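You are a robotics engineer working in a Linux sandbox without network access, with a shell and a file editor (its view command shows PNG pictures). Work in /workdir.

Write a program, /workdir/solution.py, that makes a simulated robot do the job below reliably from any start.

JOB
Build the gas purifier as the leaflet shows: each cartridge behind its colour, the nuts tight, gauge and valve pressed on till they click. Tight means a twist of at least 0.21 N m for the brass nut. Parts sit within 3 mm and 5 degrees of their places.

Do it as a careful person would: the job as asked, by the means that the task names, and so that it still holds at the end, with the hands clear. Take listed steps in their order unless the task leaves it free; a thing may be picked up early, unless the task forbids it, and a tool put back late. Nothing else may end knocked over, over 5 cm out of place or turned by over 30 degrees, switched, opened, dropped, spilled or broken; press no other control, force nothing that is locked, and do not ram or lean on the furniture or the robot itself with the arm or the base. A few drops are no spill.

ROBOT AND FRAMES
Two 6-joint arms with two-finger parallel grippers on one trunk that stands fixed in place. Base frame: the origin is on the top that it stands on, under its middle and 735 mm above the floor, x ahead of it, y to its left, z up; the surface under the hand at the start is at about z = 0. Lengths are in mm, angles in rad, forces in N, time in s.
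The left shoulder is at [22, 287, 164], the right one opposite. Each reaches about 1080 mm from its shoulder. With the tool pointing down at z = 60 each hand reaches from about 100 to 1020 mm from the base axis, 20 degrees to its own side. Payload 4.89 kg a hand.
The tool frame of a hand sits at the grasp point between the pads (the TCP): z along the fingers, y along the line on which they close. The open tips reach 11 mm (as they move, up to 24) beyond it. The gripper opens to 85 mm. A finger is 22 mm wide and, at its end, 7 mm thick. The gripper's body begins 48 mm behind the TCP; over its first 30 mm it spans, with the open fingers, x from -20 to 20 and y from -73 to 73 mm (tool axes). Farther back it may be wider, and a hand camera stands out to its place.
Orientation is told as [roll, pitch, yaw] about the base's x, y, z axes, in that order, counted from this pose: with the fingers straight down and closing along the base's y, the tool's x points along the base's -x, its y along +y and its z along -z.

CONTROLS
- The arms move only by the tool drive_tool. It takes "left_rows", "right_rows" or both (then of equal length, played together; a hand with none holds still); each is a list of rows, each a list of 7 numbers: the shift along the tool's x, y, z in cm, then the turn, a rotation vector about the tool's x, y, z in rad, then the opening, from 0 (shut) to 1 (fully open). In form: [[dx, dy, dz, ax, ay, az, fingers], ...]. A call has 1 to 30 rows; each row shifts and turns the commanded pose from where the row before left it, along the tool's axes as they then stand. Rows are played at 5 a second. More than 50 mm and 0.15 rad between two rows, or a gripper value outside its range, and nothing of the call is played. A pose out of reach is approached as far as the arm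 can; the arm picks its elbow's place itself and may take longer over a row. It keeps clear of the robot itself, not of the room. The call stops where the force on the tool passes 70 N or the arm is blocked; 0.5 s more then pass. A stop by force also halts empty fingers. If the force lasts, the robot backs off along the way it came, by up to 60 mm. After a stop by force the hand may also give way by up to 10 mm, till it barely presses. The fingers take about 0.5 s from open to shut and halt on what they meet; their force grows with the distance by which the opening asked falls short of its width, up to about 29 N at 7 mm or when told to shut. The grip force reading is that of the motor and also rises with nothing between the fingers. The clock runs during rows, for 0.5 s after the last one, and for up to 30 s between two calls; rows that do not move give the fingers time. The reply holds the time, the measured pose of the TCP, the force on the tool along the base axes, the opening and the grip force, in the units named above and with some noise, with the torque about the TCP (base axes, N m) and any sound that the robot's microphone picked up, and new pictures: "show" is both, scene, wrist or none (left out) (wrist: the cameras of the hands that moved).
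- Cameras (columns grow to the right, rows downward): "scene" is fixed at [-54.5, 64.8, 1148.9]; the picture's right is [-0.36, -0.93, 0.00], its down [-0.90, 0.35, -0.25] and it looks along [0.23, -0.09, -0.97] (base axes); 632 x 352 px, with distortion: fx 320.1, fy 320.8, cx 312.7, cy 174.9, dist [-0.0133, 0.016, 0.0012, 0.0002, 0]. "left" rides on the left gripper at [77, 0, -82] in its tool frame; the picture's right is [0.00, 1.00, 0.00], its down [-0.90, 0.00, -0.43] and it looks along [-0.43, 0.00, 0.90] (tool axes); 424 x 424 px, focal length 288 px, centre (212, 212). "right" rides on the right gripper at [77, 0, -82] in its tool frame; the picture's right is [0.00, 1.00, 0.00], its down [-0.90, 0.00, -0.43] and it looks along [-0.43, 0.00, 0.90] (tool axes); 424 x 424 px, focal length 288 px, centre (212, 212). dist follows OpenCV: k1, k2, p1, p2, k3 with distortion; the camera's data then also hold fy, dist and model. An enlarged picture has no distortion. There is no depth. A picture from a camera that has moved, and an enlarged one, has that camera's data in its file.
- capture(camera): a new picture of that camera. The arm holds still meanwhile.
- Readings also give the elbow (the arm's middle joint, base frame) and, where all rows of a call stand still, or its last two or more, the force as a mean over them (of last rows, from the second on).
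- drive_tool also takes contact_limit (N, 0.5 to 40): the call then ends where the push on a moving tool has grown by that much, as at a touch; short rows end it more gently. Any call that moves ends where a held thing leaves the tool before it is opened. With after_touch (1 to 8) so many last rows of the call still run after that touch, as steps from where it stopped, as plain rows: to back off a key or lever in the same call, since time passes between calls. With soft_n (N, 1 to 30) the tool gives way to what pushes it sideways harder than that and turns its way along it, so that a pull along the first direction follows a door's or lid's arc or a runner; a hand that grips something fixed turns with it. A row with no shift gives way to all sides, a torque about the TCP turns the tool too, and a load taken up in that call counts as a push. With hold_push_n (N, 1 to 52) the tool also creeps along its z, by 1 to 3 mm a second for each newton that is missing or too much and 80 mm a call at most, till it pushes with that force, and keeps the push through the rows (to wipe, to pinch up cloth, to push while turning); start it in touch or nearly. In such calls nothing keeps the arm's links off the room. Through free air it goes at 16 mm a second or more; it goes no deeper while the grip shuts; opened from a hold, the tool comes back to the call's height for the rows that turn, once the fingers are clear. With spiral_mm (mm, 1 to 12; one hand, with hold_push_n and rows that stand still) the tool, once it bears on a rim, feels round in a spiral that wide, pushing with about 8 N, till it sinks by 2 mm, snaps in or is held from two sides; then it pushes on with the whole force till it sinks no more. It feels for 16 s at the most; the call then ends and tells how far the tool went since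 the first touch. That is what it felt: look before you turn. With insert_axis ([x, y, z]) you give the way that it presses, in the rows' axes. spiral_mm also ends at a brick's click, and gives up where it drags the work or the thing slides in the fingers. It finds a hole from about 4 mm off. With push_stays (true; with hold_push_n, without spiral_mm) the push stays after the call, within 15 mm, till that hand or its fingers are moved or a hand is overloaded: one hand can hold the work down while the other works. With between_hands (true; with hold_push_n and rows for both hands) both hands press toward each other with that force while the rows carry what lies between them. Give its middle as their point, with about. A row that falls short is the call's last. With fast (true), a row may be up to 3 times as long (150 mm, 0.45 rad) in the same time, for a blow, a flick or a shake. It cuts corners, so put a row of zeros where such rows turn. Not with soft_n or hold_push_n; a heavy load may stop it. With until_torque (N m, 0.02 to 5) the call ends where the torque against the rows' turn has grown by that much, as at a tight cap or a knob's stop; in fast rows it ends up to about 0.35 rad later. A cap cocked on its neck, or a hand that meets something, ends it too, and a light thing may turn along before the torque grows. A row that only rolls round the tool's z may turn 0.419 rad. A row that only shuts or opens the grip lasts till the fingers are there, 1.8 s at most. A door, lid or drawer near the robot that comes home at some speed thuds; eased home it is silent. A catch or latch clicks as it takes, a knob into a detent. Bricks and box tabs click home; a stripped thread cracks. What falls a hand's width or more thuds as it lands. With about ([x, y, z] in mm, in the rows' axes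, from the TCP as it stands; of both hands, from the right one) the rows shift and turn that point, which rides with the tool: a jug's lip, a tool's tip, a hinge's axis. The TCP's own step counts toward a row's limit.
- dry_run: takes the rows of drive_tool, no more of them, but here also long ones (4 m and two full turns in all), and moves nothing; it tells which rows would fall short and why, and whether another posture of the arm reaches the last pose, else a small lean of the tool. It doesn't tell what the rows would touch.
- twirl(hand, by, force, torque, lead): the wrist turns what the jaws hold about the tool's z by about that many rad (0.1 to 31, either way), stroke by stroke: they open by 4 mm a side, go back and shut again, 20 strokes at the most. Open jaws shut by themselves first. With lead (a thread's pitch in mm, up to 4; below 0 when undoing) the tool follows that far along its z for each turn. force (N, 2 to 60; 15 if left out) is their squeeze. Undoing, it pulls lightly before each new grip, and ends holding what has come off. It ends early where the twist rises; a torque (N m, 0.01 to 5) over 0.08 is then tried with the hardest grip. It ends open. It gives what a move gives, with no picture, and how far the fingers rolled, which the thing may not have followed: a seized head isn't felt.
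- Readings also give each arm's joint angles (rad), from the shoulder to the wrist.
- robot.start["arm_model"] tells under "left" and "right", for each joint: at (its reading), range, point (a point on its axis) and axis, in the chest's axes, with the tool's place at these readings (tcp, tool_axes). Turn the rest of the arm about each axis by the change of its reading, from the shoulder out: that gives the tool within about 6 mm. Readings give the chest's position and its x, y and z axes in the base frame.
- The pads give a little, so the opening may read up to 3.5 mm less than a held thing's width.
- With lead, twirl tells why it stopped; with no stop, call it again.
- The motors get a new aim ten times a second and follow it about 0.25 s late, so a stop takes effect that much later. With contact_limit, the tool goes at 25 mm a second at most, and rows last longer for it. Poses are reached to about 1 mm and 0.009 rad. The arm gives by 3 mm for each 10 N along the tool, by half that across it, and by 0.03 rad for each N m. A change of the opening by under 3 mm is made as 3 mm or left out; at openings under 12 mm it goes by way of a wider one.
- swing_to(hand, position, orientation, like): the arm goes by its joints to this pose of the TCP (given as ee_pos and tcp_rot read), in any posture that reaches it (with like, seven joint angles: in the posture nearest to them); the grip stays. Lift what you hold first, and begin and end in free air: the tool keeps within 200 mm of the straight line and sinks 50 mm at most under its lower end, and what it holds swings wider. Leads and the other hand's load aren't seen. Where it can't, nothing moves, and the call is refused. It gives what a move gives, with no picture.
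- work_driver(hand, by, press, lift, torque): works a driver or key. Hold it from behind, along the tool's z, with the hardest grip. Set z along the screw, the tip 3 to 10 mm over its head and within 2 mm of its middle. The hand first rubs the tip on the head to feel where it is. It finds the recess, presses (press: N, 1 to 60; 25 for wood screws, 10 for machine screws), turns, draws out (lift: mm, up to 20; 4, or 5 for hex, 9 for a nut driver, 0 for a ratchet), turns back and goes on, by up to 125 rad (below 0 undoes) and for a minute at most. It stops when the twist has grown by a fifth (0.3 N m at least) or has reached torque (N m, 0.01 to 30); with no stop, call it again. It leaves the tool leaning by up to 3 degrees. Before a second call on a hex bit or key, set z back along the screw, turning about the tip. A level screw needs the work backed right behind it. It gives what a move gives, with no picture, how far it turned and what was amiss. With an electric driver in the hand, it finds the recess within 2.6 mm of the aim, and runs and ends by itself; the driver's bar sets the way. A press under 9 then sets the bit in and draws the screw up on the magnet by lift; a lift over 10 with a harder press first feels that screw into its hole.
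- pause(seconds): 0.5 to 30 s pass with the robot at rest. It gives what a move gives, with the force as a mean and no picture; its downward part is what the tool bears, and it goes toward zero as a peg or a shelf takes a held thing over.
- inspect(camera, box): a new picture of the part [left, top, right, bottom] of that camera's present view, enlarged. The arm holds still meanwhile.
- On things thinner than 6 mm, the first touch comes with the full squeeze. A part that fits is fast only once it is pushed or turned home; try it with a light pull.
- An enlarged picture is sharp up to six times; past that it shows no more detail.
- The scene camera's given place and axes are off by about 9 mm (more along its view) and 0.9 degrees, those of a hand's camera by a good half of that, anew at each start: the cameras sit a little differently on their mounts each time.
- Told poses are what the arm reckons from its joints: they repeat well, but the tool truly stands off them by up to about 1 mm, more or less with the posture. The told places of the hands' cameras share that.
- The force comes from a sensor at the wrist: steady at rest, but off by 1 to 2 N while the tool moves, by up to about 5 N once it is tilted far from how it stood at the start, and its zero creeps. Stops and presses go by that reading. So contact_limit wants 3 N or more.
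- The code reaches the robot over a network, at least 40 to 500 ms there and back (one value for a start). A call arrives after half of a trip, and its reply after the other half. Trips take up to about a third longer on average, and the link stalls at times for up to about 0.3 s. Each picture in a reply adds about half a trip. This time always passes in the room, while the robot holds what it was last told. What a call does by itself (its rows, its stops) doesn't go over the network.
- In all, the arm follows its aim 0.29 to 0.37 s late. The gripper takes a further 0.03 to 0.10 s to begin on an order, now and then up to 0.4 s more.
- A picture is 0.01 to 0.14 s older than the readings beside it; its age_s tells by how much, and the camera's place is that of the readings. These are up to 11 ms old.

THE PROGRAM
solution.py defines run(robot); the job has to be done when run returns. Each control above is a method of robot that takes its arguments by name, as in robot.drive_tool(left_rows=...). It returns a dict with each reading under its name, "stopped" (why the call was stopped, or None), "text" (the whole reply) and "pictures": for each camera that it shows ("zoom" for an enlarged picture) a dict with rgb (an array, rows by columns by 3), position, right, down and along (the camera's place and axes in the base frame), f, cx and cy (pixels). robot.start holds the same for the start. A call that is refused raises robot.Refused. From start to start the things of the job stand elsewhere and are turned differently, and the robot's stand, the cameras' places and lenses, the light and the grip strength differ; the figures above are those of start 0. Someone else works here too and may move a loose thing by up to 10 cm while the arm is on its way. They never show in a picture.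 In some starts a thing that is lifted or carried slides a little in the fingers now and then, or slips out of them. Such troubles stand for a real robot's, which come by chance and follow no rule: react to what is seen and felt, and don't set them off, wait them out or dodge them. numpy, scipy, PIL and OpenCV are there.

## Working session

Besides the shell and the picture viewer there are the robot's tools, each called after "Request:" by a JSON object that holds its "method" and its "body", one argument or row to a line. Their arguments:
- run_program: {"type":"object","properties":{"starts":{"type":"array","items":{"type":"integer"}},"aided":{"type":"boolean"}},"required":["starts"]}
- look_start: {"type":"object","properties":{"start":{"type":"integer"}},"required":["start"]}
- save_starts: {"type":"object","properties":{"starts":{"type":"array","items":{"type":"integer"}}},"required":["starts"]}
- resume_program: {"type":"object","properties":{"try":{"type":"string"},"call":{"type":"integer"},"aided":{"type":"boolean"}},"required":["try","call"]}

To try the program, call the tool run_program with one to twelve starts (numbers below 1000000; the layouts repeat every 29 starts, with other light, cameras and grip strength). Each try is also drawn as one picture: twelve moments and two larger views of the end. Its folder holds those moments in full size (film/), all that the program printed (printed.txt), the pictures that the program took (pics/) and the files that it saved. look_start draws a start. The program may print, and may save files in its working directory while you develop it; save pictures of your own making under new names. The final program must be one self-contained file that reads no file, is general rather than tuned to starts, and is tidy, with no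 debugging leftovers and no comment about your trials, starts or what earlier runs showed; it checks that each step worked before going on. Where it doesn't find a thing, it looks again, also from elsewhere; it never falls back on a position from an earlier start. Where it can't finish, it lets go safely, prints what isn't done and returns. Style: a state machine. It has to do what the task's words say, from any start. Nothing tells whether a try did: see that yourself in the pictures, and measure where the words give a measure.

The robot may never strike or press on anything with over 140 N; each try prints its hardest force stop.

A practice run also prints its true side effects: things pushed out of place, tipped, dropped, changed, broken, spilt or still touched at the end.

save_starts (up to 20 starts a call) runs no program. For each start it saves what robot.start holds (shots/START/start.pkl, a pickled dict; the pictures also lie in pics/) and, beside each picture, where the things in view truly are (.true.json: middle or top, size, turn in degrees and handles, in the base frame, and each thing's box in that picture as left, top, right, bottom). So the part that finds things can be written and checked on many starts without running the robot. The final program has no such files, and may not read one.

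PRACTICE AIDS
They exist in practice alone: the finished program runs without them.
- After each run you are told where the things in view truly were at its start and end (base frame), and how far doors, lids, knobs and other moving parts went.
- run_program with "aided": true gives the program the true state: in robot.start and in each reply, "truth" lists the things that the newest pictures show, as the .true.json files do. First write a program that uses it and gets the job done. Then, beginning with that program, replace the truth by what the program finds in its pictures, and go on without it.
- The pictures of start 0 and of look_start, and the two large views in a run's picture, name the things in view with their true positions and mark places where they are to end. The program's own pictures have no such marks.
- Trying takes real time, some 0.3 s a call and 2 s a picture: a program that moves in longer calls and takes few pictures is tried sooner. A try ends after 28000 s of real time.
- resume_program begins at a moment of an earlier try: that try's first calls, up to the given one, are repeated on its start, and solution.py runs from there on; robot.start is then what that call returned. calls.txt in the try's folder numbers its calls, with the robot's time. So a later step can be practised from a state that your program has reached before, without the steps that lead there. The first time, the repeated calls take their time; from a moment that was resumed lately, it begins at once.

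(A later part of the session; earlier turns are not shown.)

```bash
cd /workdir && cat src/c_view.py src/d1_manifold.py
```

```text
# ---------------------------------------------------------------- pictures

LIGHTER = np.array([1.0, 1.0, 1.0]) / 3
YELLOWER = np.array([0.5, 0.5, -1.0])
ANY_STEP = np.zeros(3)


def step_up(value, low, high):
    return np.clip((value - low) / (high - low), 0, 1)


class View:
    """One picture of a hand's camera, with the robot's own parts masked out."""

    def __init__(self, picture, arm, robot_balls):
        self.arm = arm
        self.rgb = np.asarray(picture["rgb"], np.float32)
        self.size = np.array(self.rgb.shape[1::-1])
        self.focal = float(picture["f"])
        self.centre = np.array([picture["cx"], picture["cy"]]) - 0.5
        told_axes = np.array([picture["right"], picture["down"], picture["along"]], float).T
        self.told_axes = Rotation.from_matrix(told_axes).as_matrix()
        self.tool_place, self.tool_axes = arm.position, self.told_axes @ CAMERA_AXES.T
        self.told_place = self.tool_place + self.tool_axes @ CAMERA_PLACE
        self.robot_balls = robot_balls
        self.smooth = cv2.GaussianBlur(self.rgb, (0, 0), 0.8)
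        self.refresh()

    def refresh(self):
        """Takes up the arm's latest estimate of how the camera sits on its mount."""
        self.place, self.axes = self.camera(self.arm.mount_error)
        self.open = ~self.cover(self.robot_balls)
        self.cache = {}

    def camera(self, error):
        return self.told_place + self.told_axes @ error[:3], self.told_axes @ turn(error[3:])

    def project(self, points, error=None):
        place, axes = (self.place, self.axes) if error is None else self.camera(error)
        local = (points - place) @ axes
        return self.centre + self.focal * local[..., :2] / np.maximum(local[..., 2:], 1e-3)

    def rays(self, pixels):
        flat = (np.asarray(pixels, float) - self.centre) / self.focal
        return np.concatenate([flat, np.ones(flat.shape[:-1] + (1,))], -1) @ self.axes.T

    def on_level(self, pixels, z):
        rays = self.rays(pixels)
        return self.place + rays * (z - self.place[2]) / np.minimum(rays[..., 2:], -1e-3)

    def pixel_size(self, point):
        return float((point - self.place) @ self.axes[:, 2]) / self.focal

    def cover(self, balls):
        """The pixels that these balls hide."""
        small = 4
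        columns, rows = np.meshgrid(*[(np.arange(n // small) + 0.5) * small - 0.5 for n in self.size])
        rays = unit(self.rays(np.stack([columns, rows], -1))).astype(np.float32)
        offsets = balls[:, :3] - self.place
        squares = dot(offsets, offsets) - balls[:, 3] ** 2
        ahead = squares > 25
        hit = (rays @ offsets[ahead].T.astype(np.float32) > np.sqrt(squares[ahead])).any(-1)
        return cv2.resize(hit.astype(np.float32), tuple(self.size)) > 0.2

    def outline(self, points, grow=0):
        """The pixels inside the convex outline of these points."""
        mask = np.zeros(self.rgb.shape[:2], np.uint8)
        pixels = np.clip(self.project(points), -3e4, 3e4)[(points - self.place) @ self.axes[:, 2] > 5]
        if len(pixels) > 2:
            hull = np.round(cv2.convexHull(pixels.astype(np.float32)) * 16).astype(np.int32)
            cv2.fillConvexPoly(mask, hull, 1, cv2.LINE_8, 4)
            if grow:
                cv2.polylines(mask, [hull], True, 1, int(2 * grow + 1), cv2.LINE_8, 4)
        return mask > 0

    def without(self, things):
        """The pixels that show neither the robot nor these things."""
        usable = self.open.copy()
        for thing in things:
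            usable &= ~self.outline(thing.corners(), 1)
        return usable.astype(np.float32)

    def sample(self, image, pixels):
        """The image's values at these pixels; zero outside it."""
        flat = np.clip(pixels, -1e4, 1e4).reshape(-1, pixels.shape[-2], 2).astype(np.float32)
        values = cv2.remap(image.astype(np.float32, copy=False), flat, None, cv2.INTER_LINEAR)
        return values.reshape(pixels.shape[:-1] + image.shape[2:])

    def tones(self):
        """The picture with the table's own colour, light and vignetting divided out."""
        if "tones" not in self.cache:
            small = cv2.resize(self.rgb, None, fx=0.25, fy=0.25, interpolation=cv2.INTER_AREA) + 2
            usable = cv2.resize(self.open.astype(np.float32), small.shape[1::-1]) > 0.99
            light = small.mean(2)
            bright = usable & (light >= np.percentile(light[usable], 65)) if usable.sum() > 50 else light > 0
            white = np.median(small[bright], 0)
            tint = small / white / (small / white).mean(2, keepdims=True)
            plain = usable & (np.abs(tint - 1).max(2) < 0.035)
            table = np.broadcast_to(white, small.shape)
            for share in (0.62, 0.85, 0.9):
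                weight = (plain & (light > share * table.mean(2))).astype(np.float32)[..., None]
                total = cv2.GaussianBlur(small * weight, (0, 0), 9) + 0.01 * white
                table = total / (cv2.GaussianBlur(weight, (0, 0), 9)[..., None] + 0.01)
            self.cache["tones"] = (self.smooth + 2) / cv2.resize(table.astype(np.float32), tuple(self.size))
        return self.cache["tones"]

    def colour(self, name):
        """How much each pixel looks like this colour, from 0 to 1."""
        if name not in self.cache:
            self.cache[name] = COLOURS[name](*np.moveaxis(self.tones(), -1, 0)).astype(np.float32)
        return self.cache[name]


def redness(r, g, b):
    """0 for yellow, 1 for pure red."""
    return (r - g) / np.maximum(r - b, 0.03)


def warmth(r, g, b):
    return (r - b) / (r + 0.1)


def greyness(r, g, b):
    return step_up((np.maximum(np.maximum(r, g), b) - np.minimum(np.minimum(r, g), b)) / (g + 0.1), 0.16, 0.08)


def cyan(r, g, b):
    return step_up(((g + b) / 2 - r) / (g + 0.1), 0.012, 0.05)


COLOURS = {
    "brass": lambda r, g, b: step_up(warmth(r, g, b), 0.15, 0.35) * step_up(redness(r, g, b), 0.58, 0.45),
    "orange": lambda r, g, b: (step_up(warmth(r, g, b), 0.25, 0.45) * step_up(redness(r, g, b), 0.45, 0.56)
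                               * step_up(redness(r, g, b), 0.88, 0.76)),
    "red": lambda r, g, b: step_up(warmth(r, g, b), 0.22, 0.4) * step_up(redness(r, g, b), 0.8, 0.92),
    "blue": lambda r, g, b: step_up((b - (r + g) / 2) / (b + 0.1), 0.2, 0.36),
    "black": lambda r, g, b: step_up(np.maximum(np.maximum(r, g), b), 0.68, 0.5) * step_up(abs(r - b), 0.18, 0.1),
    "clear": lambda r, g, b: cyan(r, g, b) * step_up(g, 0.3, 0.45) * step_up((b - g) / (g + 0.1), 0.2, 0.12),
    "dial": lambda r, g, b: step_up(g, 1.03, 1.09) * greyness(r, g, b),
    "steel": lambda r, g, b: step_up(g, 0.88, 0.78) * step_up(g, 0.3, 0.5) * greyness(r, g, b),
    "table": lambda r, g, b: (step_up(g, 0.45, 0.65) * step_up(g, 1.1, 1.04) * greyness(r, g, b)
                              * (1 - cyan(r, g, b))),
}


# ---------------------------------------------------------------- fitting edges

@dataclass
class Edges:
    """Points on a thing's visible edges, each with its tangent, outward way and colour step."""
    points: np.ndarray
    tangents: np.ndarray
    outward: np.ndarray
    inside: np.ndarray

    @staticmethod
    def of(points, tangents, outward, inside):
        return Edges(*(np.broadcast_to(np.asarray(a, float), points.shape)
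                       for a in (points, tangents, outward, inside)))

    @staticmethod
    def join(pieces):
        return Edges(*(np.vstack(arrays) for arrays in zip(*(vars(p).values() for p in pieces))))

    def where(self, keep):
        return Edges(*(a[keep] for a in vars(self).values()))


def line_edges(start, end, outward, inside, spacing=4.0):
    count = max(int(np.linalg.norm(end - start) / spacing), 2)
    return Edges.of(start + (np.arange(count)[:, None] + 0.5) / count * (end - start), unit(end - start),
                    outward, inside)


def ring_edges(centre, axis, radius, inside, count=48):
    first, second = across(axis)
    angle = np.arange(count)[:, None] * 2 * np.pi / count
    outward = np.cos(angle) * first + np.sin(angle) * second
    return Edges.of(centre + radius * outward, np.cross(axis, outward), outward, inside)


def facing(edges, eye):
    """How squarely the wall at each edge point faces the eye; below zero it is turned away."""
    return dot(edges.outward, unit(eye - edges.points))


def flank_edges(foot, axis, length, radius, eye, inside, spacing=3.0):
    """The two lines along which a cylinder's wall turns away from the eye."""
    toward = eye - foot - ((eye - foot) @ axis) * axis
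    share = radius / max(np.linalg.norm(toward), radius)
    toward, lines = unit(toward), []
    for side in (-1, 1):
        outward = share * toward + side * np.sqrt(1 - share ** 2) * np.cross(axis, toward)
        start = foot + radius * outward
        lines.append(line_edges(start, start + length * axis, outward, inside, spacing))
    return Edges.join(lines).where(np.full(2 * len(lines[0].points), share < 0.7))


def hidden_by(edges, eye, foot, axis, length, radius):
    """Which edge points a cylinder hides from the eye."""
    sight = eye - edges.points
    start, speed = (edges.points - foot) @ axis, sight @ axis
    speed = np.where(np.abs(speed) < 1e-6, 1e-6, speed)
    first, last = np.clip(np.sort([-start / speed, (length - start) / speed], 0), 0, 1)
    offset, drift = edges.points - foot - start[:, None] * axis, sight - speed[:, None] * axis
    nearest = np.clip(-dot(offset, drift) / np.maximum(dot(drift, drift), 1e-9), first, last)
    return (last > first) & (np.linalg.norm(offset + nearest[:, None] * drift, axis=1) < radius)


@dataclass
class Sighting:
    """Where the edge points of a thing (in its own frame) were found in a view."""
    view: View
    points: np.ndarray
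    pixels: np.ndarray
    normals: np.ndarray
    weights: np.ndarray
    looked_for: int

    def misfit(self, place, axes, error=None):
        return dot(self.view.project(place + self.points @ axes.T, error) - self.pixels, self.normals)


def sight_edges(view, edges, place, axes, reach, usable=None):
    """Looks `reach` pixels to both sides of each edge point for the step in colour."""
    points = place + edges.points @ axes.T
    pixels = view.project(points)
    along = unit(view.project(points + 0.2 * edges.tangents @ axes.T) - pixels)
    normals = along[:, ::-1] * [1, -1]
    normals *= np.sign(dot(normals, view.project(points + 0.2 * edges.outward @ axes.T) - pixels) + 1e-12)[:, None]
    offsets = np.arange(-reach - 1, reach + 1.01, 0.5)
    lines = pixels[:, None] + offsets[:, None] * normals[:, None]
    seen = np.zeros(len(points), bool)
    if len(points):
        seen = (view.sample(view.open if usable is None else usable, lines) > 0.99).all(1)
    if not seen.any():
        return Sighting(view, np.zeros((0, 3)), np.zeros((0, 2)), np.zeros((0, 2)), np.zeros(0), 0)
    lines, along, inside = lines[seen], along[seen], edges.inside[seen]
    profile = np.mean([view.sample(view.tones(), lines + k * along[:, None]) for k in (-1.0, 0.0, 1.0)], 0)
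    fall = profile[:, :-2] - profile[:, 2:]
    strength = np.where(inside.any(1)[:, None], dot(fall, inside[:, None]), np.linalg.norm(fall, axis=2) / 1.7)
    offsets = offsets[1:-1]
    peaks = (strength[:, 1:-1] >= strength[:, :-2]) & (strength[:, 1:-1] > strength[:, 2:])
    rating = np.where(peaks, strength[:, 1:-1], -1) * np.exp(-0.5 * (offsets[1:-1] / reach) ** 2)
    best, rows = rating.argmax(1) + 1, np.arange(len(rating))
    before, peak, after = (strength[rows, best + k] for k in (-1, 0, 1))
    found = offsets[best] + 0.25 * (before - after) / np.minimum(before - 2 * peak + after, -1e-9)
    good = (rating.max(1) > 0) & (peak > 0.008)
    return Sighting(view, edges.points[seen][good], (pixels[seen] + found[:, None] * normals[seen])[good],
                    normals[seen][good], np.sqrt(step_up(peak[good], 0.0, 0.06)), int(seen.sum()))


def robust_fit(misfit, start, prior, tolerance):
    """Minimises pixel misfits, with outliers played down, and the `prior` terms in full."""
    values = np.array(start, float)
    for _ in range(6):
        base = misfit(values)
        slopes = np.stack([(misfit(values + 1e-4 * e) - base) / 1e-4 for e in np.eye(len(values))], 1)
        weight = 1 / (1 + (base / tolerance) ** 2)
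        pull = prior(values)
        pull_slopes = np.stack([(prior(values + 1e-4 * e) - pull) / 1e-4 for e in np.eye(len(values))], 1)
        values -= np.linalg.lstsq(np.vstack([slopes * weight[:, None], pull_slopes]),
                                  np.concatenate([base * weight, pull]), rcond=None)[0]
    return values


def fit_pose(views, edges_for, pose_of, start, spread, reaches, usable=None):
    """Fits a thing's pose to its edges; gives the parameters and the share of edges that agree."""
    values, agreeing, looked_for = np.array(start, float), 0.0, 0
    for reach in reaches:
        place, axes = pose_of(values)
        sightings = [sight_edges(view, edges_for((view.place - place) @ axes), place, axes, reach, usable)
                     for view in views]
        looked_for = sum(s.looked_for for s in sightings)
        if sum(len(s.points) for s in sightings) < 8:
            return values, 0.0

        def misfit(v):
            pose = pose_of(v)
            return np.concatenate([s.misfit(*pose) * s.weights for s in sightings])

        values = robust_fit(misfit, values, lambda v: (v - start) / spread, max(0.6, reach / 3))
        agreeing = sum((s.weights * (np.abs(s.misfit(*pose_of(values))) < 0.9)).sum() for s in sightings)
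    return values, agreeing / max(looked_for, 1)


# ---------------------------------------------------------------- the manifold

# Its own frame: the origin is on the table under the middle rod, x toward its back, y toward the gauge.
BLOCK_FRONT, BLOCK_BACK, BLOCK_SIDE, BLOCK_TOP = -88.0, 40.0, 124.0, 30.0
ROD_RADIUS, ROD_TOP = 4.0, 155.0
RODS = ((0.0, 80.0), (0.0, 0.0), (0.0, -80.0))
BOSS_RADIUS, BOSS_TOP = 18.0, 42.0
PORT_AHEAD, PORT_SIDE, PORT_RADIUS, PORT_TOP = -64.0, 40.0, 4.5, 51.0
GAUGE_PORT, RELIEF_PORT = (PORT_AHEAD, PORT_SIDE), (PORT_AHEAD, -PORT_SIDE)
HEX_RADIUS, HEX_TOP = 10.2, 38.4
LABEL_COLOURS = ("blue", "orange", "black")


def manifold_edges(eye):
    corners = np.array([[BLOCK_FRONT, -BLOCK_SIDE, BLOCK_TOP], [BLOCK_BACK, -BLOCK_SIDE, BLOCK_TOP],
                        [BLOCK_BACK, BLOCK_SIDE, BLOCK_TOP], [BLOCK_FRONT, BLOCK_SIDE, BLOCK_TOP]])
    pieces = []
    for start, end in zip(corners, np.roll(corners, -1, 0)):
        edge = line_edges(start, end, unit(np.cross(end - start, UP)), LIGHTER)
        pieces += [edge.where(facing(edge, eye) > 0.1),
                   line_edges(start, end, edge.outward[0], ANY_STEP).where(facing(edge, eye) < -0.02)]
    for _, y in RODS:
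        for z, inside in ((BOSS_TOP, LIGHTER), (BLOCK_TOP, -LIGHTER)):
            ring = ring_edges(np.array([0.0, y, z]), UP, BOSS_RADIUS, inside)
            pieces.append(ring.where(facing(ring, eye) > 0.15))
        pieces.append(flank_edges(np.array([0.0, y, BOSS_TOP + 5]), UP, ROD_TOP - BOSS_TOP - 20, ROD_RADIUS,
                                  eye, -LIGHTER))
    for y in (-PORT_SIDE, PORT_SIDE):
        corners = [np.array([PORT_AHEAD, y, 0.0]) + HEX_RADIUS * heading(k * np.pi / 3) for k in range(7)]
        for start, end in zip(corners, corners[1:]):
            outward = unit(np.cross(end - start, UP))
            z = BLOCK_TOP if outward @ (eye - start) > 0 else HEX_TOP
            edge = line_edges(start + z * UP, end + z * UP, outward, YELLOWER, 2.5)
            pieces.append(edge.where(~hidden_by(edge, eye, np.array([PORT_AHEAD, y, HEX_TOP]), UP,
                                                PORT_TOP - HEX_TOP + 1, PORT_RADIUS + 1)))
    return Edges.join(pieces)


def level_pose(values):
    """The pose of an upright thing from x, y, yaw and, if given, its height over the table."""
    return np.array([values[0], values[1], values[3] if len(values) > 3 else 0.0]), yawed(values[2])


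def spot_manifold(view):
    """The manifold's x, y and yaw from its pair of brass ports, and how well its edges agree."""
    count, _, stats, centres = cv2.connectedComponentsWithStats(
        ((view.colour("brass") > 0.3) & view.open).astype(np.uint8))
    spots = view.on_level(centres[1:], HEX_TOP + 2)
    ports = [spot for spot, area in zip(spots, stats[1:, cv2.CC_STAT_AREA])
             if 100 < area * view.pixel_size(spot) ** 2 < 900]
    best, best_share = None, 0.0
    for gauge_port in ports:
        for valve_port in ports:
            if abs(flat_distance(gauge_port, valve_port) - 2 * PORT_SIDE) < 8:
                side = gauge_port - valve_port
                yaw = np.arctan2(-side[0], side[1])
                start = np.array([*((gauge_port + valve_port) / 2 - PORT_AHEAD * heading(yaw))[:2], yaw])
                values, share = fit_pose([view], manifold_edges, level_pose, start, np.array([5.0, 5.0, 0.05]),
                                         (5, 3, 2))
                shown = view.sample(view.open, view.project(
                    level_pose(values)[0] + manifold_edges(1e3 * UP).points @ yawed(values[2]).T)[None]).mean()
                if share * min(1.0, shown / 0.7) > best_share:
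                    best, best_share = values, share * min(1.0, shown / 0.7)
    return best, best_share


class Manifold:
    """Where the manifold stands, for each hand as that hand reckons."""

    def __init__(self, values):
        self.by_hand = {hand: np.append(values[:3], 0.0) for hand in HANDS}
        self.views = []
        self.stand_at(values)

    def stand_at(self, values):
        """Sets up its solids: the block, the lugs and hose nipples on its ends, the rods and the ports."""
        self.values = np.array(values[:3], float)
        self.block = [self.box([BLOCK_FRONT, -BLOCK_SIDE, 0], [BLOCK_BACK, BLOCK_SIDE, BLOCK_TOP]),
                      self.box([-38, -BLOCK_SIDE - 22, 0], [32, BLOCK_SIDE + 22, 24])]
        self.pins = {spot: Post(self.point([*spot, 0]), ROD_RADIUS, ROD_TOP) for spot in RODS}
        self.pins.update({spot: Post(self.point([*spot, 0]), PORT_RADIUS, PORT_TOP)
                          for spot in (GAUGE_PORT, RELIEF_PORT)})
        self.solids = self.block + list(self.pins.values())

    @property
    def yaw(self):
        return self.values[2]

    def point(self, local, hand=None):
        place, axes = level_pose(self.values if hand is None else self.by_hand[hand])
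        return place + np.asarray(local, float) @ axes.T

    def box(self, low, high):
        low, high = np.array(low, float), np.array(high, float)
        return Box(self.point((low + high) / 2), yawed(self.yaw), (high - low) / 2)

    def envelope(self):
        return self.box([BLOCK_FRONT, -BLOCK_SIDE, 0], [BLOCK_BACK, BLOCK_SIDE, ROD_TOP])

    def add_view(self, view):
        """Keeps a view for the calibration if the manifold shows well in it."""
        values, share = spot_manifold(view)
        if share < 0.5 or flat_distance(values, self.values) > 40:
            values, share = fit_pose([view], manifold_edges, level_pose, self.by_hand[view.arm.name],
                                     np.array([8.0, 8.0, 0.02, 4.0]), (12, 8, 5, 3, 2))
        if share >= 0.5:
            self.views.append((view, values))
        return share >= 0.5

    def calibrate(self, arms):
        """Solves for the manifold's pose and for how both cameras sit on their mounts."""
        spread = np.array([1e3, 1e3, 10.0] + [4.0, 4.0, 4.0, 0.007, 0.007, 0.007, 0.8, 0.8, 0.002, 0.6] * 2)
        start = np.concatenate([self.values, np.zeros(20)])
        values, poses = start, [pose for _, pose in self.views]

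        def of_hand(v, hand):
            own = v[3 + 10 * HANDS.index(hand):][:10]
            return own[:6], np.append(v[:3], 0.0) + own[6:]

        for reach in (4, 3, 2):
            sightings = []
            for (view, _), pose in zip(self.views, poses):
                place, axes = level_pose(pose)
                sightings.append(sight_edges(view, manifold_edges((view.place - place) @ axes), place, axes, reach))

            def misfit(v):
                parts = []
                for s in sightings:
                    error, pose = of_hand(v, s.view.arm.name)
                    parts.append(s.misfit(*level_pose(pose), error) * s.weights)
                return np.concatenate(parts)

            values = robust_fit(misfit, values, lambda v: 1.5 * (v - start) / spread, 30.0 if reach == 4 else 1.5)
            values = robust_fit(misfit, values, lambda v: 1.5 * (v - start) / spread, 1.0)
            for hand in HANDS:
                arms[hand].mount_error, self.by_hand[hand] = of_hand(values, hand)
            for view, _ in self.views:
                view.refresh()
            poses = [self.by_hand[view.arm.name] for view, _ in self.views]
        self.stand_at(values)
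        self.views = [(view, pose) for (view, _), pose in zip(self.views, poses)]
        return float(np.median(np.abs(misfit(values))))

    def read_labels(self):
        """The colour on the front of the block before each rod, or None while that is in doubt."""
        total, weight = np.zeros((2, len(RODS), len(LABEL_COLOURS)))
        for view, _ in self.views:
            for k, (_, side) in enumerate(RODS):
                points = self.point([[BLOCK_FRONT, side + y, z] for y in range(-32, 33, 4) for z in (10, 15, 20)],
                                    view.arm.name)
                squareness = unit(points[0] - view.place) @ heading(self.yaw)
                if squareness > 0.2:
                    pixels = view.project(points)[None]
                    shown = squareness * view.sample(view.open, pixels)[0]
                    red, _, blue = view.sample(view.tones(), pixels)[0].T
                    tint = (red - blue) / (red + blue + 0.1)
                    total[k] += [shown @ step_up(-tint, 0.08, 0.2), shown @ step_up(tint, 0.08, 0.2),
                                 shown @ step_up(np.abs(tint), 0.2, 0.08)]
                    weight[k] += shown.sum()
        shares = total / (weight + 5)
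        self.shares = shares
        ranked = sorted(permutations(range(3)), key=lambda order: -shares[range(3), order].sum())
        if shares[range(3), ranked[0]].sum() - shares[range(3), ranked[1]].sum() < 0.4:
            return None
        return [LABEL_COLOURS[k] for k in ranked[0]]
```

```bash
cd /workdir && cat src/d2_boards.py src/d3_parts.py src/d4_finding.py
```

```text
# ---------------------------------------------------------------- leaflets

def features(view):
    if "features" not in view.cache:
        grey = cv2.cvtColor(np.clip(view.tones() * 220, 0, 255).astype(np.uint8), cv2.COLOR_RGB2GRAY)
        keys, descriptors = cv2.SIFT_create(contrastThreshold=0.015, sigma=1.2).detectAndCompute(
            grey, view.open.astype(np.uint8))
        rays = unit(view.rays(np.array([key.pt for key in keys]).reshape(-1, 2) - 0.25))
        view.cache["features"] = rays, descriptors
    return view.cache["features"]


def raised_points(views):
    """Points well above the table, triangulated from the features that two views share."""
    points = [np.zeros((0, 3))]
    for k, first in enumerate(views):
        for second in views[:k]:
            base = second.place - first.place
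            (rays_a, marks_a), (rays_b, marks_b) = features(first), features(second)
            if np.linalg.norm(base) < 60 or min(len(rays_a), len(rays_b)) < 2:
                continue
            cosine = rays_a @ rays_b.T
            sine2 = np.maximum(1 - cosine ** 2, 1e-6)
            depth_a = ((rays_a @ base)[:, None] - cosine * (rays_b @ base)) / sine2
            z = first.place[2] + depth_a * rays_a[:, 2:]
            off_plane = np.abs(unit(np.cross(base, rays_a)) @ rays_b.T)
            possible = (off_plane < 0.03) & (sine2 > 0.01) & (depth_a > 80) & (z > -30) & (z < 330)
            unlike = np.sqrt(np.maximum(dot(marks_a, marks_a)[:, None] - 2 * marks_a @ marks_b.T
                                        + dot(marks_b, marks_b), 0))
            unlike = np.where(possible, unlike, 420.0)
            best, next_best = np.partition(unlike, 1, axis=1)[:, :2].T
            match = unlike.argmin(1)
            good = (best < 0.75 * next_best) & (unlike.argmin(0)[match] == np.arange(len(match)))
            points.append(first.place + depth_a[good, match[good]][:, None] * rays_a[good])
    points = np.vstack(points)
    return points[(points[:, 2] > 15) & (np.hypot(points[:, 0], points[:, 1]) < 1400)]


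BOARD_WIDTH, BOARD_TOP, BOARD_SLOPE, BOARD_DEPTH = 420.0, 265.0, 0.51, 193.0


@dataclass(eq=False)
class Board:
    """A standing leaflet: `place` is the middle of its front edge, and it leans back along `yaw`."""
    place: np.ndarray
    yaw: float
    half_width: float

    def distance(self, p):
        x, y, z = np.moveaxis((p - self.place) @ yawed(self.yaw), -1, 0)
        back_slope = (BOARD_DEPTH - BOARD_SLOPE * BOARD_TOP) / BOARD_TOP
        section = np.max([(BOARD_SLOPE * z - x) / np.hypot(1, BOARD_SLOPE), z - BOARD_TOP,
                          (x - BOARD_DEPTH + back_slope * z) / np.hypot(1, back_slope)], 0)
        return corner_distance(section, np.abs(y) - self.half_width)

    def corners(self):
        section = [(0.0, 0.0), (BOARD_SLOPE * BOARD_TOP, BOARD_TOP), (BOARD_DEPTH, 0.0)]
        local = [[x, side * self.half_width, z] for x, z in section for side in (-1, 1)]
        return self.place + np.array(local) @ yawed(self.yaw).T


def find_boards(points):
    """The leaning sheets in a cloud of points."""
    boards = []
    while len(points) > 30 and len(boards) < 3:
        most, best = 0, None
        for yaw in np.radians(np.arange(0, 360, 2)):
            x, y, z = (points @ yawed(yaw)).T
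            counts, xs, ys = np.histogram2d(x - BOARD_SLOPE * z, y, (500, 150), [[-1500, 1500]] * 2,
                                            weights=np.minimum(z / 100, 1))
            counts = ndimage.uniform_filter(counts, (3, 21), mode="constant") * 63
            i, j = np.unravel_index(counts.argmax(), counts.shape)
            if counts[i, j] > most:
                most, best = counts[i, j], (yaw, xs[i] + 3, ys[j] + 10)
        if most < 25:
            break
        yaw, front, middle = best
        for _ in range(4):
            x, y, z = (points @ yawed(yaw)).T
            on = (np.abs(x - BOARD_SLOPE * z - front) < 12) & (np.abs(y - middle) < 235) & (z < BOARD_TOP + 15)
            slope = np.polyfit(y[on], (x - BOARD_SLOPE * z)[on], 1)[0]
            yaw -= slope
            x, y, z = (points[on] @ yawed(yaw)).T
            front, (low, high) = np.median(x - BOARD_SLOPE * z), np.percentile(y, [0.7, 99.3])
            middle = (low + high) / 2
        unseen = max(0.0, BOARD_WIDTH - 35 - (high - low)) / 2
        board = Board(yawed(yaw) @ [front, middle, 0.0], yaw, BOARD_WIDTH / 2 + 4 + unseen)
        if (z > 130).sum() < 30 or high - low < 120:
            break
        boards.append(board)
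        points = points[(board.distance(points) > 40) & ~on]
    return boards


# ---------------------------------------------------------------- the parts

@dataclass(frozen=True)
class Drum:
    """A cylinder on a part's axis, from `low` to `high` over the part's foot."""
    low: float
    high: float
    radius: float
    colour: str
    bevel: float = 1.0
    face: str = ""


@dataclass(frozen=True)
class Kind:
    """A part's shape from its foot up, with its widest drum last, and the height of its foot when fitted."""
    name: str
    drums: tuple
    bore: float
    seat: float
    lying_pitch: float = 0.0

    @property
    def height(self):
        return self.drums[-1].high

    @property
    def radius(self):
        return self.drums[-1].radius

    @property
    def band(self):
        """The stretch of its length by which it is gripped."""
        return np.linspace(max(self.drums[-1].low, self.height - 30), self.height, 15)

    @property
    def opening(self):
        return 2 * self.radius + 22


CARTRIDGES = {colour: Kind(f"{name} cartridge", (Drum(0, 84, 15, colour),), 4.9, 38.0)
              for name, colour in zip(("drying", "oxygen", "carbon"), LABEL_COLOURS)}
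SLEEVE = Kind("sleeve", (Drum(0, 100, 23.5, "clear", 0.2),), 20.0, 30.0)
LID = Kind("lid", (Drum(0, 7, 19.5, "black", 2.5), Drum(7, 21, 25, "black")), 5.0, 123.0)
NUT = Kind("brass nut", (Drum(0, 5, 9, "brass"), Drum(5, 17, 14, "brass", 1.5)), 4.4, 144.0)
GAUGE = Kind("gauge", (Drum(0, 17.5, 11.5, "brass"), Drum(17.5, 36, 20, "steel", 1.0, "dial")), 0.0, 35.0, 0.42)
VALVE = Kind("relief valve", (Drum(0, 17, 11.5, "brass"), Drum(17, 24, 9, "brass"), Drum(24, 40, 14, "red")),
             0.0, 35.0, 0.1)
ALL_PARTS = [*CARTRIDGES.values(), *[SLEEVE, LID, NUT] * 3, GAUGE, VALVE]


@dataclass(eq=False)
class Part:
    """One part, with its axis running from its foot to its top."""
    kind: Kind
    foot: np.ndarray
    axis: np.ndarray

    @staticmethod
    def resting(kind, place, axis):
        """The part as it rests on the table with its middle over `place`."""
        flat = np.sqrt(max(1 - axis[2] ** 2, 0.0))
        lowest = min(end * axis[2] - drum.radius * flat for drum in kind.drums for end in (drum.low, drum.high))
        return Part(kind, at_height(at_height(place, 0) - axis * kind.height / 2, -lowest), np.array(axis, float))

    def at(self, height):
        return self.foot + height * self.axis

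    def out_of(self, place, axes):
        """The part, given in the frame with this place and these axes, in the base frame."""
        return Part(self.kind, place + axes @ self.foot, axes @ self.axis)

    def into(self, place, axes):
        return Part(self.kind, (self.foot - place) @ axes, self.axis @ axes)

    @property
    def middle(self):
        return self.at(self.kind.height / 2)

    @property
    def upright(self):
        return self.axis[2] > 0.9

    @property
    def lying(self):
        return abs(self.axis[2]) <= 0.9

    def distance(self, p):
        along = (p - self.middle) @ self.axis
        side = np.sqrt(np.maximum(dot(p - self.middle, p - self.middle) - along ** 2, 0)) - self.kind.radius
        return corner_distance(side, np.abs(along) - self.kind.height / 2)

    def corners(self):
        return np.vstack([ring_edges(self.at(end), self.axis, self.kind.radius, ANY_STEP, 16).points
                          for end in (0, self.kind.height)])

    def balls(self):
        radius, height = self.kind.radius, self.kind.height
        inset = min(radius / 2, height / 2)
        return balls_along(self.at(inset), self.at(height - inset), np.hypot(radius, inset), 2 + int(height / 25))

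    def colours_along(self, eye, rays):
        """The colour that each ray from the eye meets on the part, or '' if it misses."""
        start, speed = (eye - self.foot) @ self.axis, rays @ self.axis
        offset, drift = eye - self.at(start), rays - speed[:, None] * self.axis
        speed = np.where(np.abs(speed) < 1e-9, 1e-9, speed)
        rate = np.maximum(dot(drift, drift), 1e-12)
        closest = -(drift @ offset) / rate
        colours, nearest = np.full(len(rays), "", "U8"), np.full(len(rays), np.inf)
        for drum in self.kind.drums:
            half = np.sqrt(np.maximum(closest ** 2 - (offset @ offset - drum.radius ** 2) / rate, 0))
            first, last = np.sort([(drum.low - start) / speed, (drum.high - start) / speed], 0)
            entry = np.maximum(first, closest - half)
            hit = (entry < np.minimum(last, closest + half)) & (entry < nearest)
            on_top = (first > closest - half) & (speed < 0)
            colours[hit] = np.where(on_top, drum.face or drum.colour, drum.colour)[hit]
            nearest[hit] = entry[hit]
        return colours


def lying_axis(kind, yaw):
    return np.cos(kind.lying_pitch) * heading(yaw) + np.sin(kind.lying_pitch) * UP


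COLOUR_STEPS = {"brass": YELLOWER, "blue": -YELLOWER, "orange": np.array([1.0, -0.2, -0.8]),
                "red": np.array([1.0, -0.5, -0.5]), "black": -LIGHTER, "clear": np.array([-1.5, 0.6, 0.6]),
                "steel": ANY_STEP}


def rim_edges(drum, end, way, eye, inside):
    """The outline of one bevelled end of a drum, and where on it the wall faces the eye."""
    ring = ring_edges(end * UP, UP, drum.radius, inside, int(16 + 2.5 * drum.radius))
    normals = np.cross(ring.tangents, eye - ring.points)
    on_face = np.abs(normals[:, 2:]) > np.abs(dot(normals, ring.outward))[:, None]
    ring.points = ring.points - drum.bevel * np.where(on_face, ring.outward, way * UP)
    ring.outward = unit(ring.outward + way * UP)
    return ring, dot(ring.points * [1, 1, 0], unit(eye - ring.points)) / drum.radius


def part_edges(kind, eye):
    """The edges of a part that show from the eye, in the part's own frame."""
    pieces = []
    for drum in kind.drums:
        inside = COLOUR_STEPS[drum.colour]
        own = [flank_edges((drum.low + drum.bevel) * UP, UP, drum.high - drum.low - 2 * drum.bevel, drum.radius,
                           eye, inside, 2.0)]
        for end, way in ((drum.low, -1), (drum.high, 1)):
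            ring, faces_eye = rim_edges(drum, end, way, eye, inside)
            own.append(ring.where(faces_eye < 0 if (eye[2] - end) * way > 0 else faces_eye > 0))
        own = Edges.join(own)
        for other in kind.drums:
            if other is not drum:
                own = own.where(~hidden_by(own, eye, (other.low - 1.5) * UP, UP, other.high - other.low + 3,
                                           other.radius + 0.5))
        pieces.append(own)
    end = kind.height if eye[2] > kind.height else 0.0
    if kind is SLEEVE:
        rim = ring_edges(end * UP, UP, kind.radius, ANY_STEP, 60)
        pieces += [rim.where(facing(rim, eye) > 0), ring_edges(end * UP, UP, kind.bore, ANY_STEP, 60)]
    elif kind.bore and abs(unit(eye - end * UP)[2]) > 0.4:
        pieces.append(ring_edges(end * UP, UP, kind.bore, -LIGHTER, 20))
    return Edges.join(pieces)


# ---------------------------------------------------------------- finding parts

GRID_STEP = 4.0
TABLE_GRID = np.stack(np.meshgrid(np.arange(-100, 1060, GRID_STEP), np.arange(-760, 760, GRID_STEP),
                                  indexing="ij"), -1)
NO_SHIFT = np.zeros((1, 3))
GOOD_LIKENESS = 0.4


def likeness_in(view, usable, part, shifts):
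    """How like the part each shifted place looks, from -1 to 1, and how much of it shows."""
    sight = part.middle - view.place
    if sight @ view.axes[:, 2] < 0.55 * np.linalg.norm(sight):
        return np.zeros(len(shifts)), np.zeros(len(shifts))
    spacing = max(part.kind.radius / 5, 3.0)
    half = int(np.hypot(part.kind.radius, part.kind.height / 2) / spacing) + 5
    steps = np.arange(-half, half + 1) * spacing
    first, second = across(unit(sight))
    screen = part.middle + steps[:, None, None] * first + steps[None, :, None] * second
    colours = part.colours_along(view.place, screen.reshape(-1, 3) - view.place).reshape(screen.shape[:2])
    inside = colours != ""
    off = ndimage.distance_transform_edt(~inside)
    round_it = (off > 1.5) & (off < 3.2)
    colours[round_it] = "table"
    agreeing, shown = np.zeros((2, 2, len(shifts)))
    for colour in np.unique(colours[inside | round_it]):
        pixels = view.project(screen[colours == colour] + shifts[:, None])
        weights = view.sample(usable, pixels)
        agreeing[int(colour == "table")] += dot(weights, view.sample(view.colour(colour), pixels))
        shown[int(colour == "table")] += weights.sum(1)
    share = shown[0] / inside.sum() * shown[1] / round_it.sum()
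    return (agreeing / np.maximum(shown, 1e-6)).sum(0) - 1, share / max(view.pixel_size(part.middle), 1.0)


def likeness(masked_views, part, shifts=NO_SHIFT):
    scores, weights = np.moveaxis([likeness_in(view, usable, part, shifts) for view, usable in masked_views], 1, 0)
    return (scores * weights).sum(0) / (weights.sum(0) + 0.15)


def colour_spots(masked_views, colour, z, count):
    """The places at this height where the views agree most on a patch of this colour."""
    points = np.concatenate([TABLE_GRID, np.full(TABLE_GRID.shape[:2] + (1,), z)], -1).astype(np.float32)
    total, weight = 0.0, 0.3
    for view, usable in masked_views:
        pixels = view.project(points)
        seen = view.sample(usable, pixels)
        found = seen * view.sample(view.colour(colour), pixels)
        near, wide = (cv2.blur(found, (n, n)) / (cv2.blur(seen, (n, n)) + 1e-3) for n in (5, 25))
        total, weight = total + seen * (near - wide), weight + seen
    evidence = cv2.GaussianBlur(total / weight, (0, 0), 1.0)
    peaks = (evidence == ndimage.maximum_filter(evidence, 9)) & (evidence > 0.12)
    return points[peaks][np.argsort(-evidence[peaks])[:count]].astype(float)


def settle_on(masked_views, kind, spot, axes):
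    """The best resting pose near `spot` of the part's widest drum, of those with these axes."""
    widest = kind.drums[-1]
    offset = (kind.height - widest.low - widest.high) / 2
    best, best_score = None, -np.inf
    steps = np.array([[x, y, 0.0] for x in range(-2, 3) for y in range(-2, 3)])
    for axis in axes:
        part = Part.resting(kind, spot + offset * axis, axis)
        for size in (kind.height / 12, 1.5):
            scores = likeness(masked_views, part, size * steps)
            part.foot = part.foot + size * steps[scores.argmax()]
            if scores.max() < 0.15:
                break
        if scores.max() > best_score:
            best, best_score = part, scores.max()
    return best, best_score


def rests_of(kind):
    """The ways a part can rest: groups of axes, each with a handicap for being unusual."""
    both_ends_alike = len(kind.drums) == 1
    yaws = np.arange(0, np.pi if both_ends_alike else 2 * np.pi, np.pi / 8)
    rests = [([UP], 0.0), ([lying_axis(kind, yaw) for yaw in yaws], 0.0 if kind is VALVE else 0.1)]
    return rests if both_ends_alike else rests + [([-UP], 0.1)]


def sight_parts(views, kinds, known, fixed):
    """Finds as many of these kinds of part as show in the views, clear of the `known` parts."""
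    masked_views = [(view, view.without(fixed + known)) for view in views]
    guesses = []
    for kind in dict.fromkeys(kinds):
        widest = kind.drums[-1]
        for axes, handicap in rests_of(kind):
            sample = Part.resting(kind, np.zeros(3), axes[0])
            on_top = widest.face and sample.upright
            colour = widest.face if on_top else widest.colour if not widest.face else kind.drums[0].colour
            z = sample.at(widest.high if on_top else (widest.low + widest.high) / 2)[2]
            for spot in colour_spots(masked_views, colour, z, kinds.count(kind) + 9):
                shown = [likeness_in(*pair, Part.resting(kind, spot, axes[0]), NO_SHIFT)[1][0] for pair in masked_views]
                part, score = settle_on([masked_views[k] for k in np.argsort(shown)[-5:]], kind, spot, axes)
                guesses.append((score - handicap, part))
    found, wanted = [], list(kinds)
    for score, part in sorted(guesses, key=lambda guess: -guess[0]):
        core = np.array([part.at(part.kind.height * share) for share in (0.2, 0.5, 0.8)])
        free = all(thing.distance(core).min() > 0.5 * part.kind.radius for thing in fixed + known + found)
        part.score = score
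        if score > GOOD_LIKENESS and free and part.kind in wanted:
            wanted.remove(part.kind)
            found.append(part)
    sight_parts.guesses = guesses
    return found


# ---------------------------------------------------------------- measuring parts

GOOD_EDGES = 0.35


def frame_of(axis):
    return np.column_stack([*across(axis), axis])


def in_front_of(view, part, things):
    """Those of the things that hide some of the part."""
    lines = part.corners()[::2, None] + np.linspace(0.02, 1, 40)[:, None] ** 2 * (view.place - part.corners()[::2, None])
    return [thing for thing in things if thing.distance(lines).min() < 0]


def fit_part(view, usable, kind, pose_of, spread, reaches):
    """The part whose edges fit best as `pose_of` varies from zero, and the share that agree."""
    def frame(values):
        foot, axis = pose_of(values)
        return foot, turn(np.cross(first_axis, axis) / max(np.sinc(np.arccos(min(first_axis @ axis, 1)) / np.pi), 1e-6)) @ first_frame

    first_axis = pose_of(np.zeros(len(spread)))[1]
    first_frame = frame_of(first_axis)
    values, share = fit_pose([view], lambda eye: part_edges(kind, eye), frame, np.zeros(len(spread)),
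                             np.array(spread), reaches, usable)
    return Part(kind, *pose_of(values)), share


def measure_resting(view, part, others, within):
    """The part as a close view shows it within that distance of where it was, or None."""
    steps = np.arange(-within, within + 1, 2.0)
    shifts = np.array([[x, y, 0.0] for x in steps for y in steps])
    usable = view.without(in_front_of(view, part, others))
    scores = likeness([(view, usable)], part, shifts) - 0.002 * np.linalg.norm(shifts, axis=1)
    middle = part.middle + shifts[scores.argmax()]

    def pose_of(values):
        axis = yawed(values[2]) @ part.axis
        return middle + [*values[:2], 0.0] - axis * part.kind.height / 2, axis

    reach = float(np.clip(4.0 / view.pixel_size(middle), 3, 12))
    found, share = fit_part(view, usable, part.kind, pose_of, [5.0, 5.0, 0.3], (reach, reach / 2, 2.5, 2))
    found.share, found.score = share, scores.max()
    return found


def measure_held(view, part):
    """The held part as the view shows it, which may have slid or swung between the pads, or None."""
    grip = part.kind.band.mean()
    pivot = part.at(grip)

    def pose_of(values):
        axis = turn(view.tool_axes @ [values[3], values[4], 0.0]) @ part.axis
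        return pivot + view.tool_axes @ values[:3] - grip * axis, axis

    found, share = fit_part(view, None, part.kind, pose_of, [3.0, 0.3, 3.0, 0.004, 0.1], (12, 8, 5, 3, 2))
    found.share = share
    return found
```

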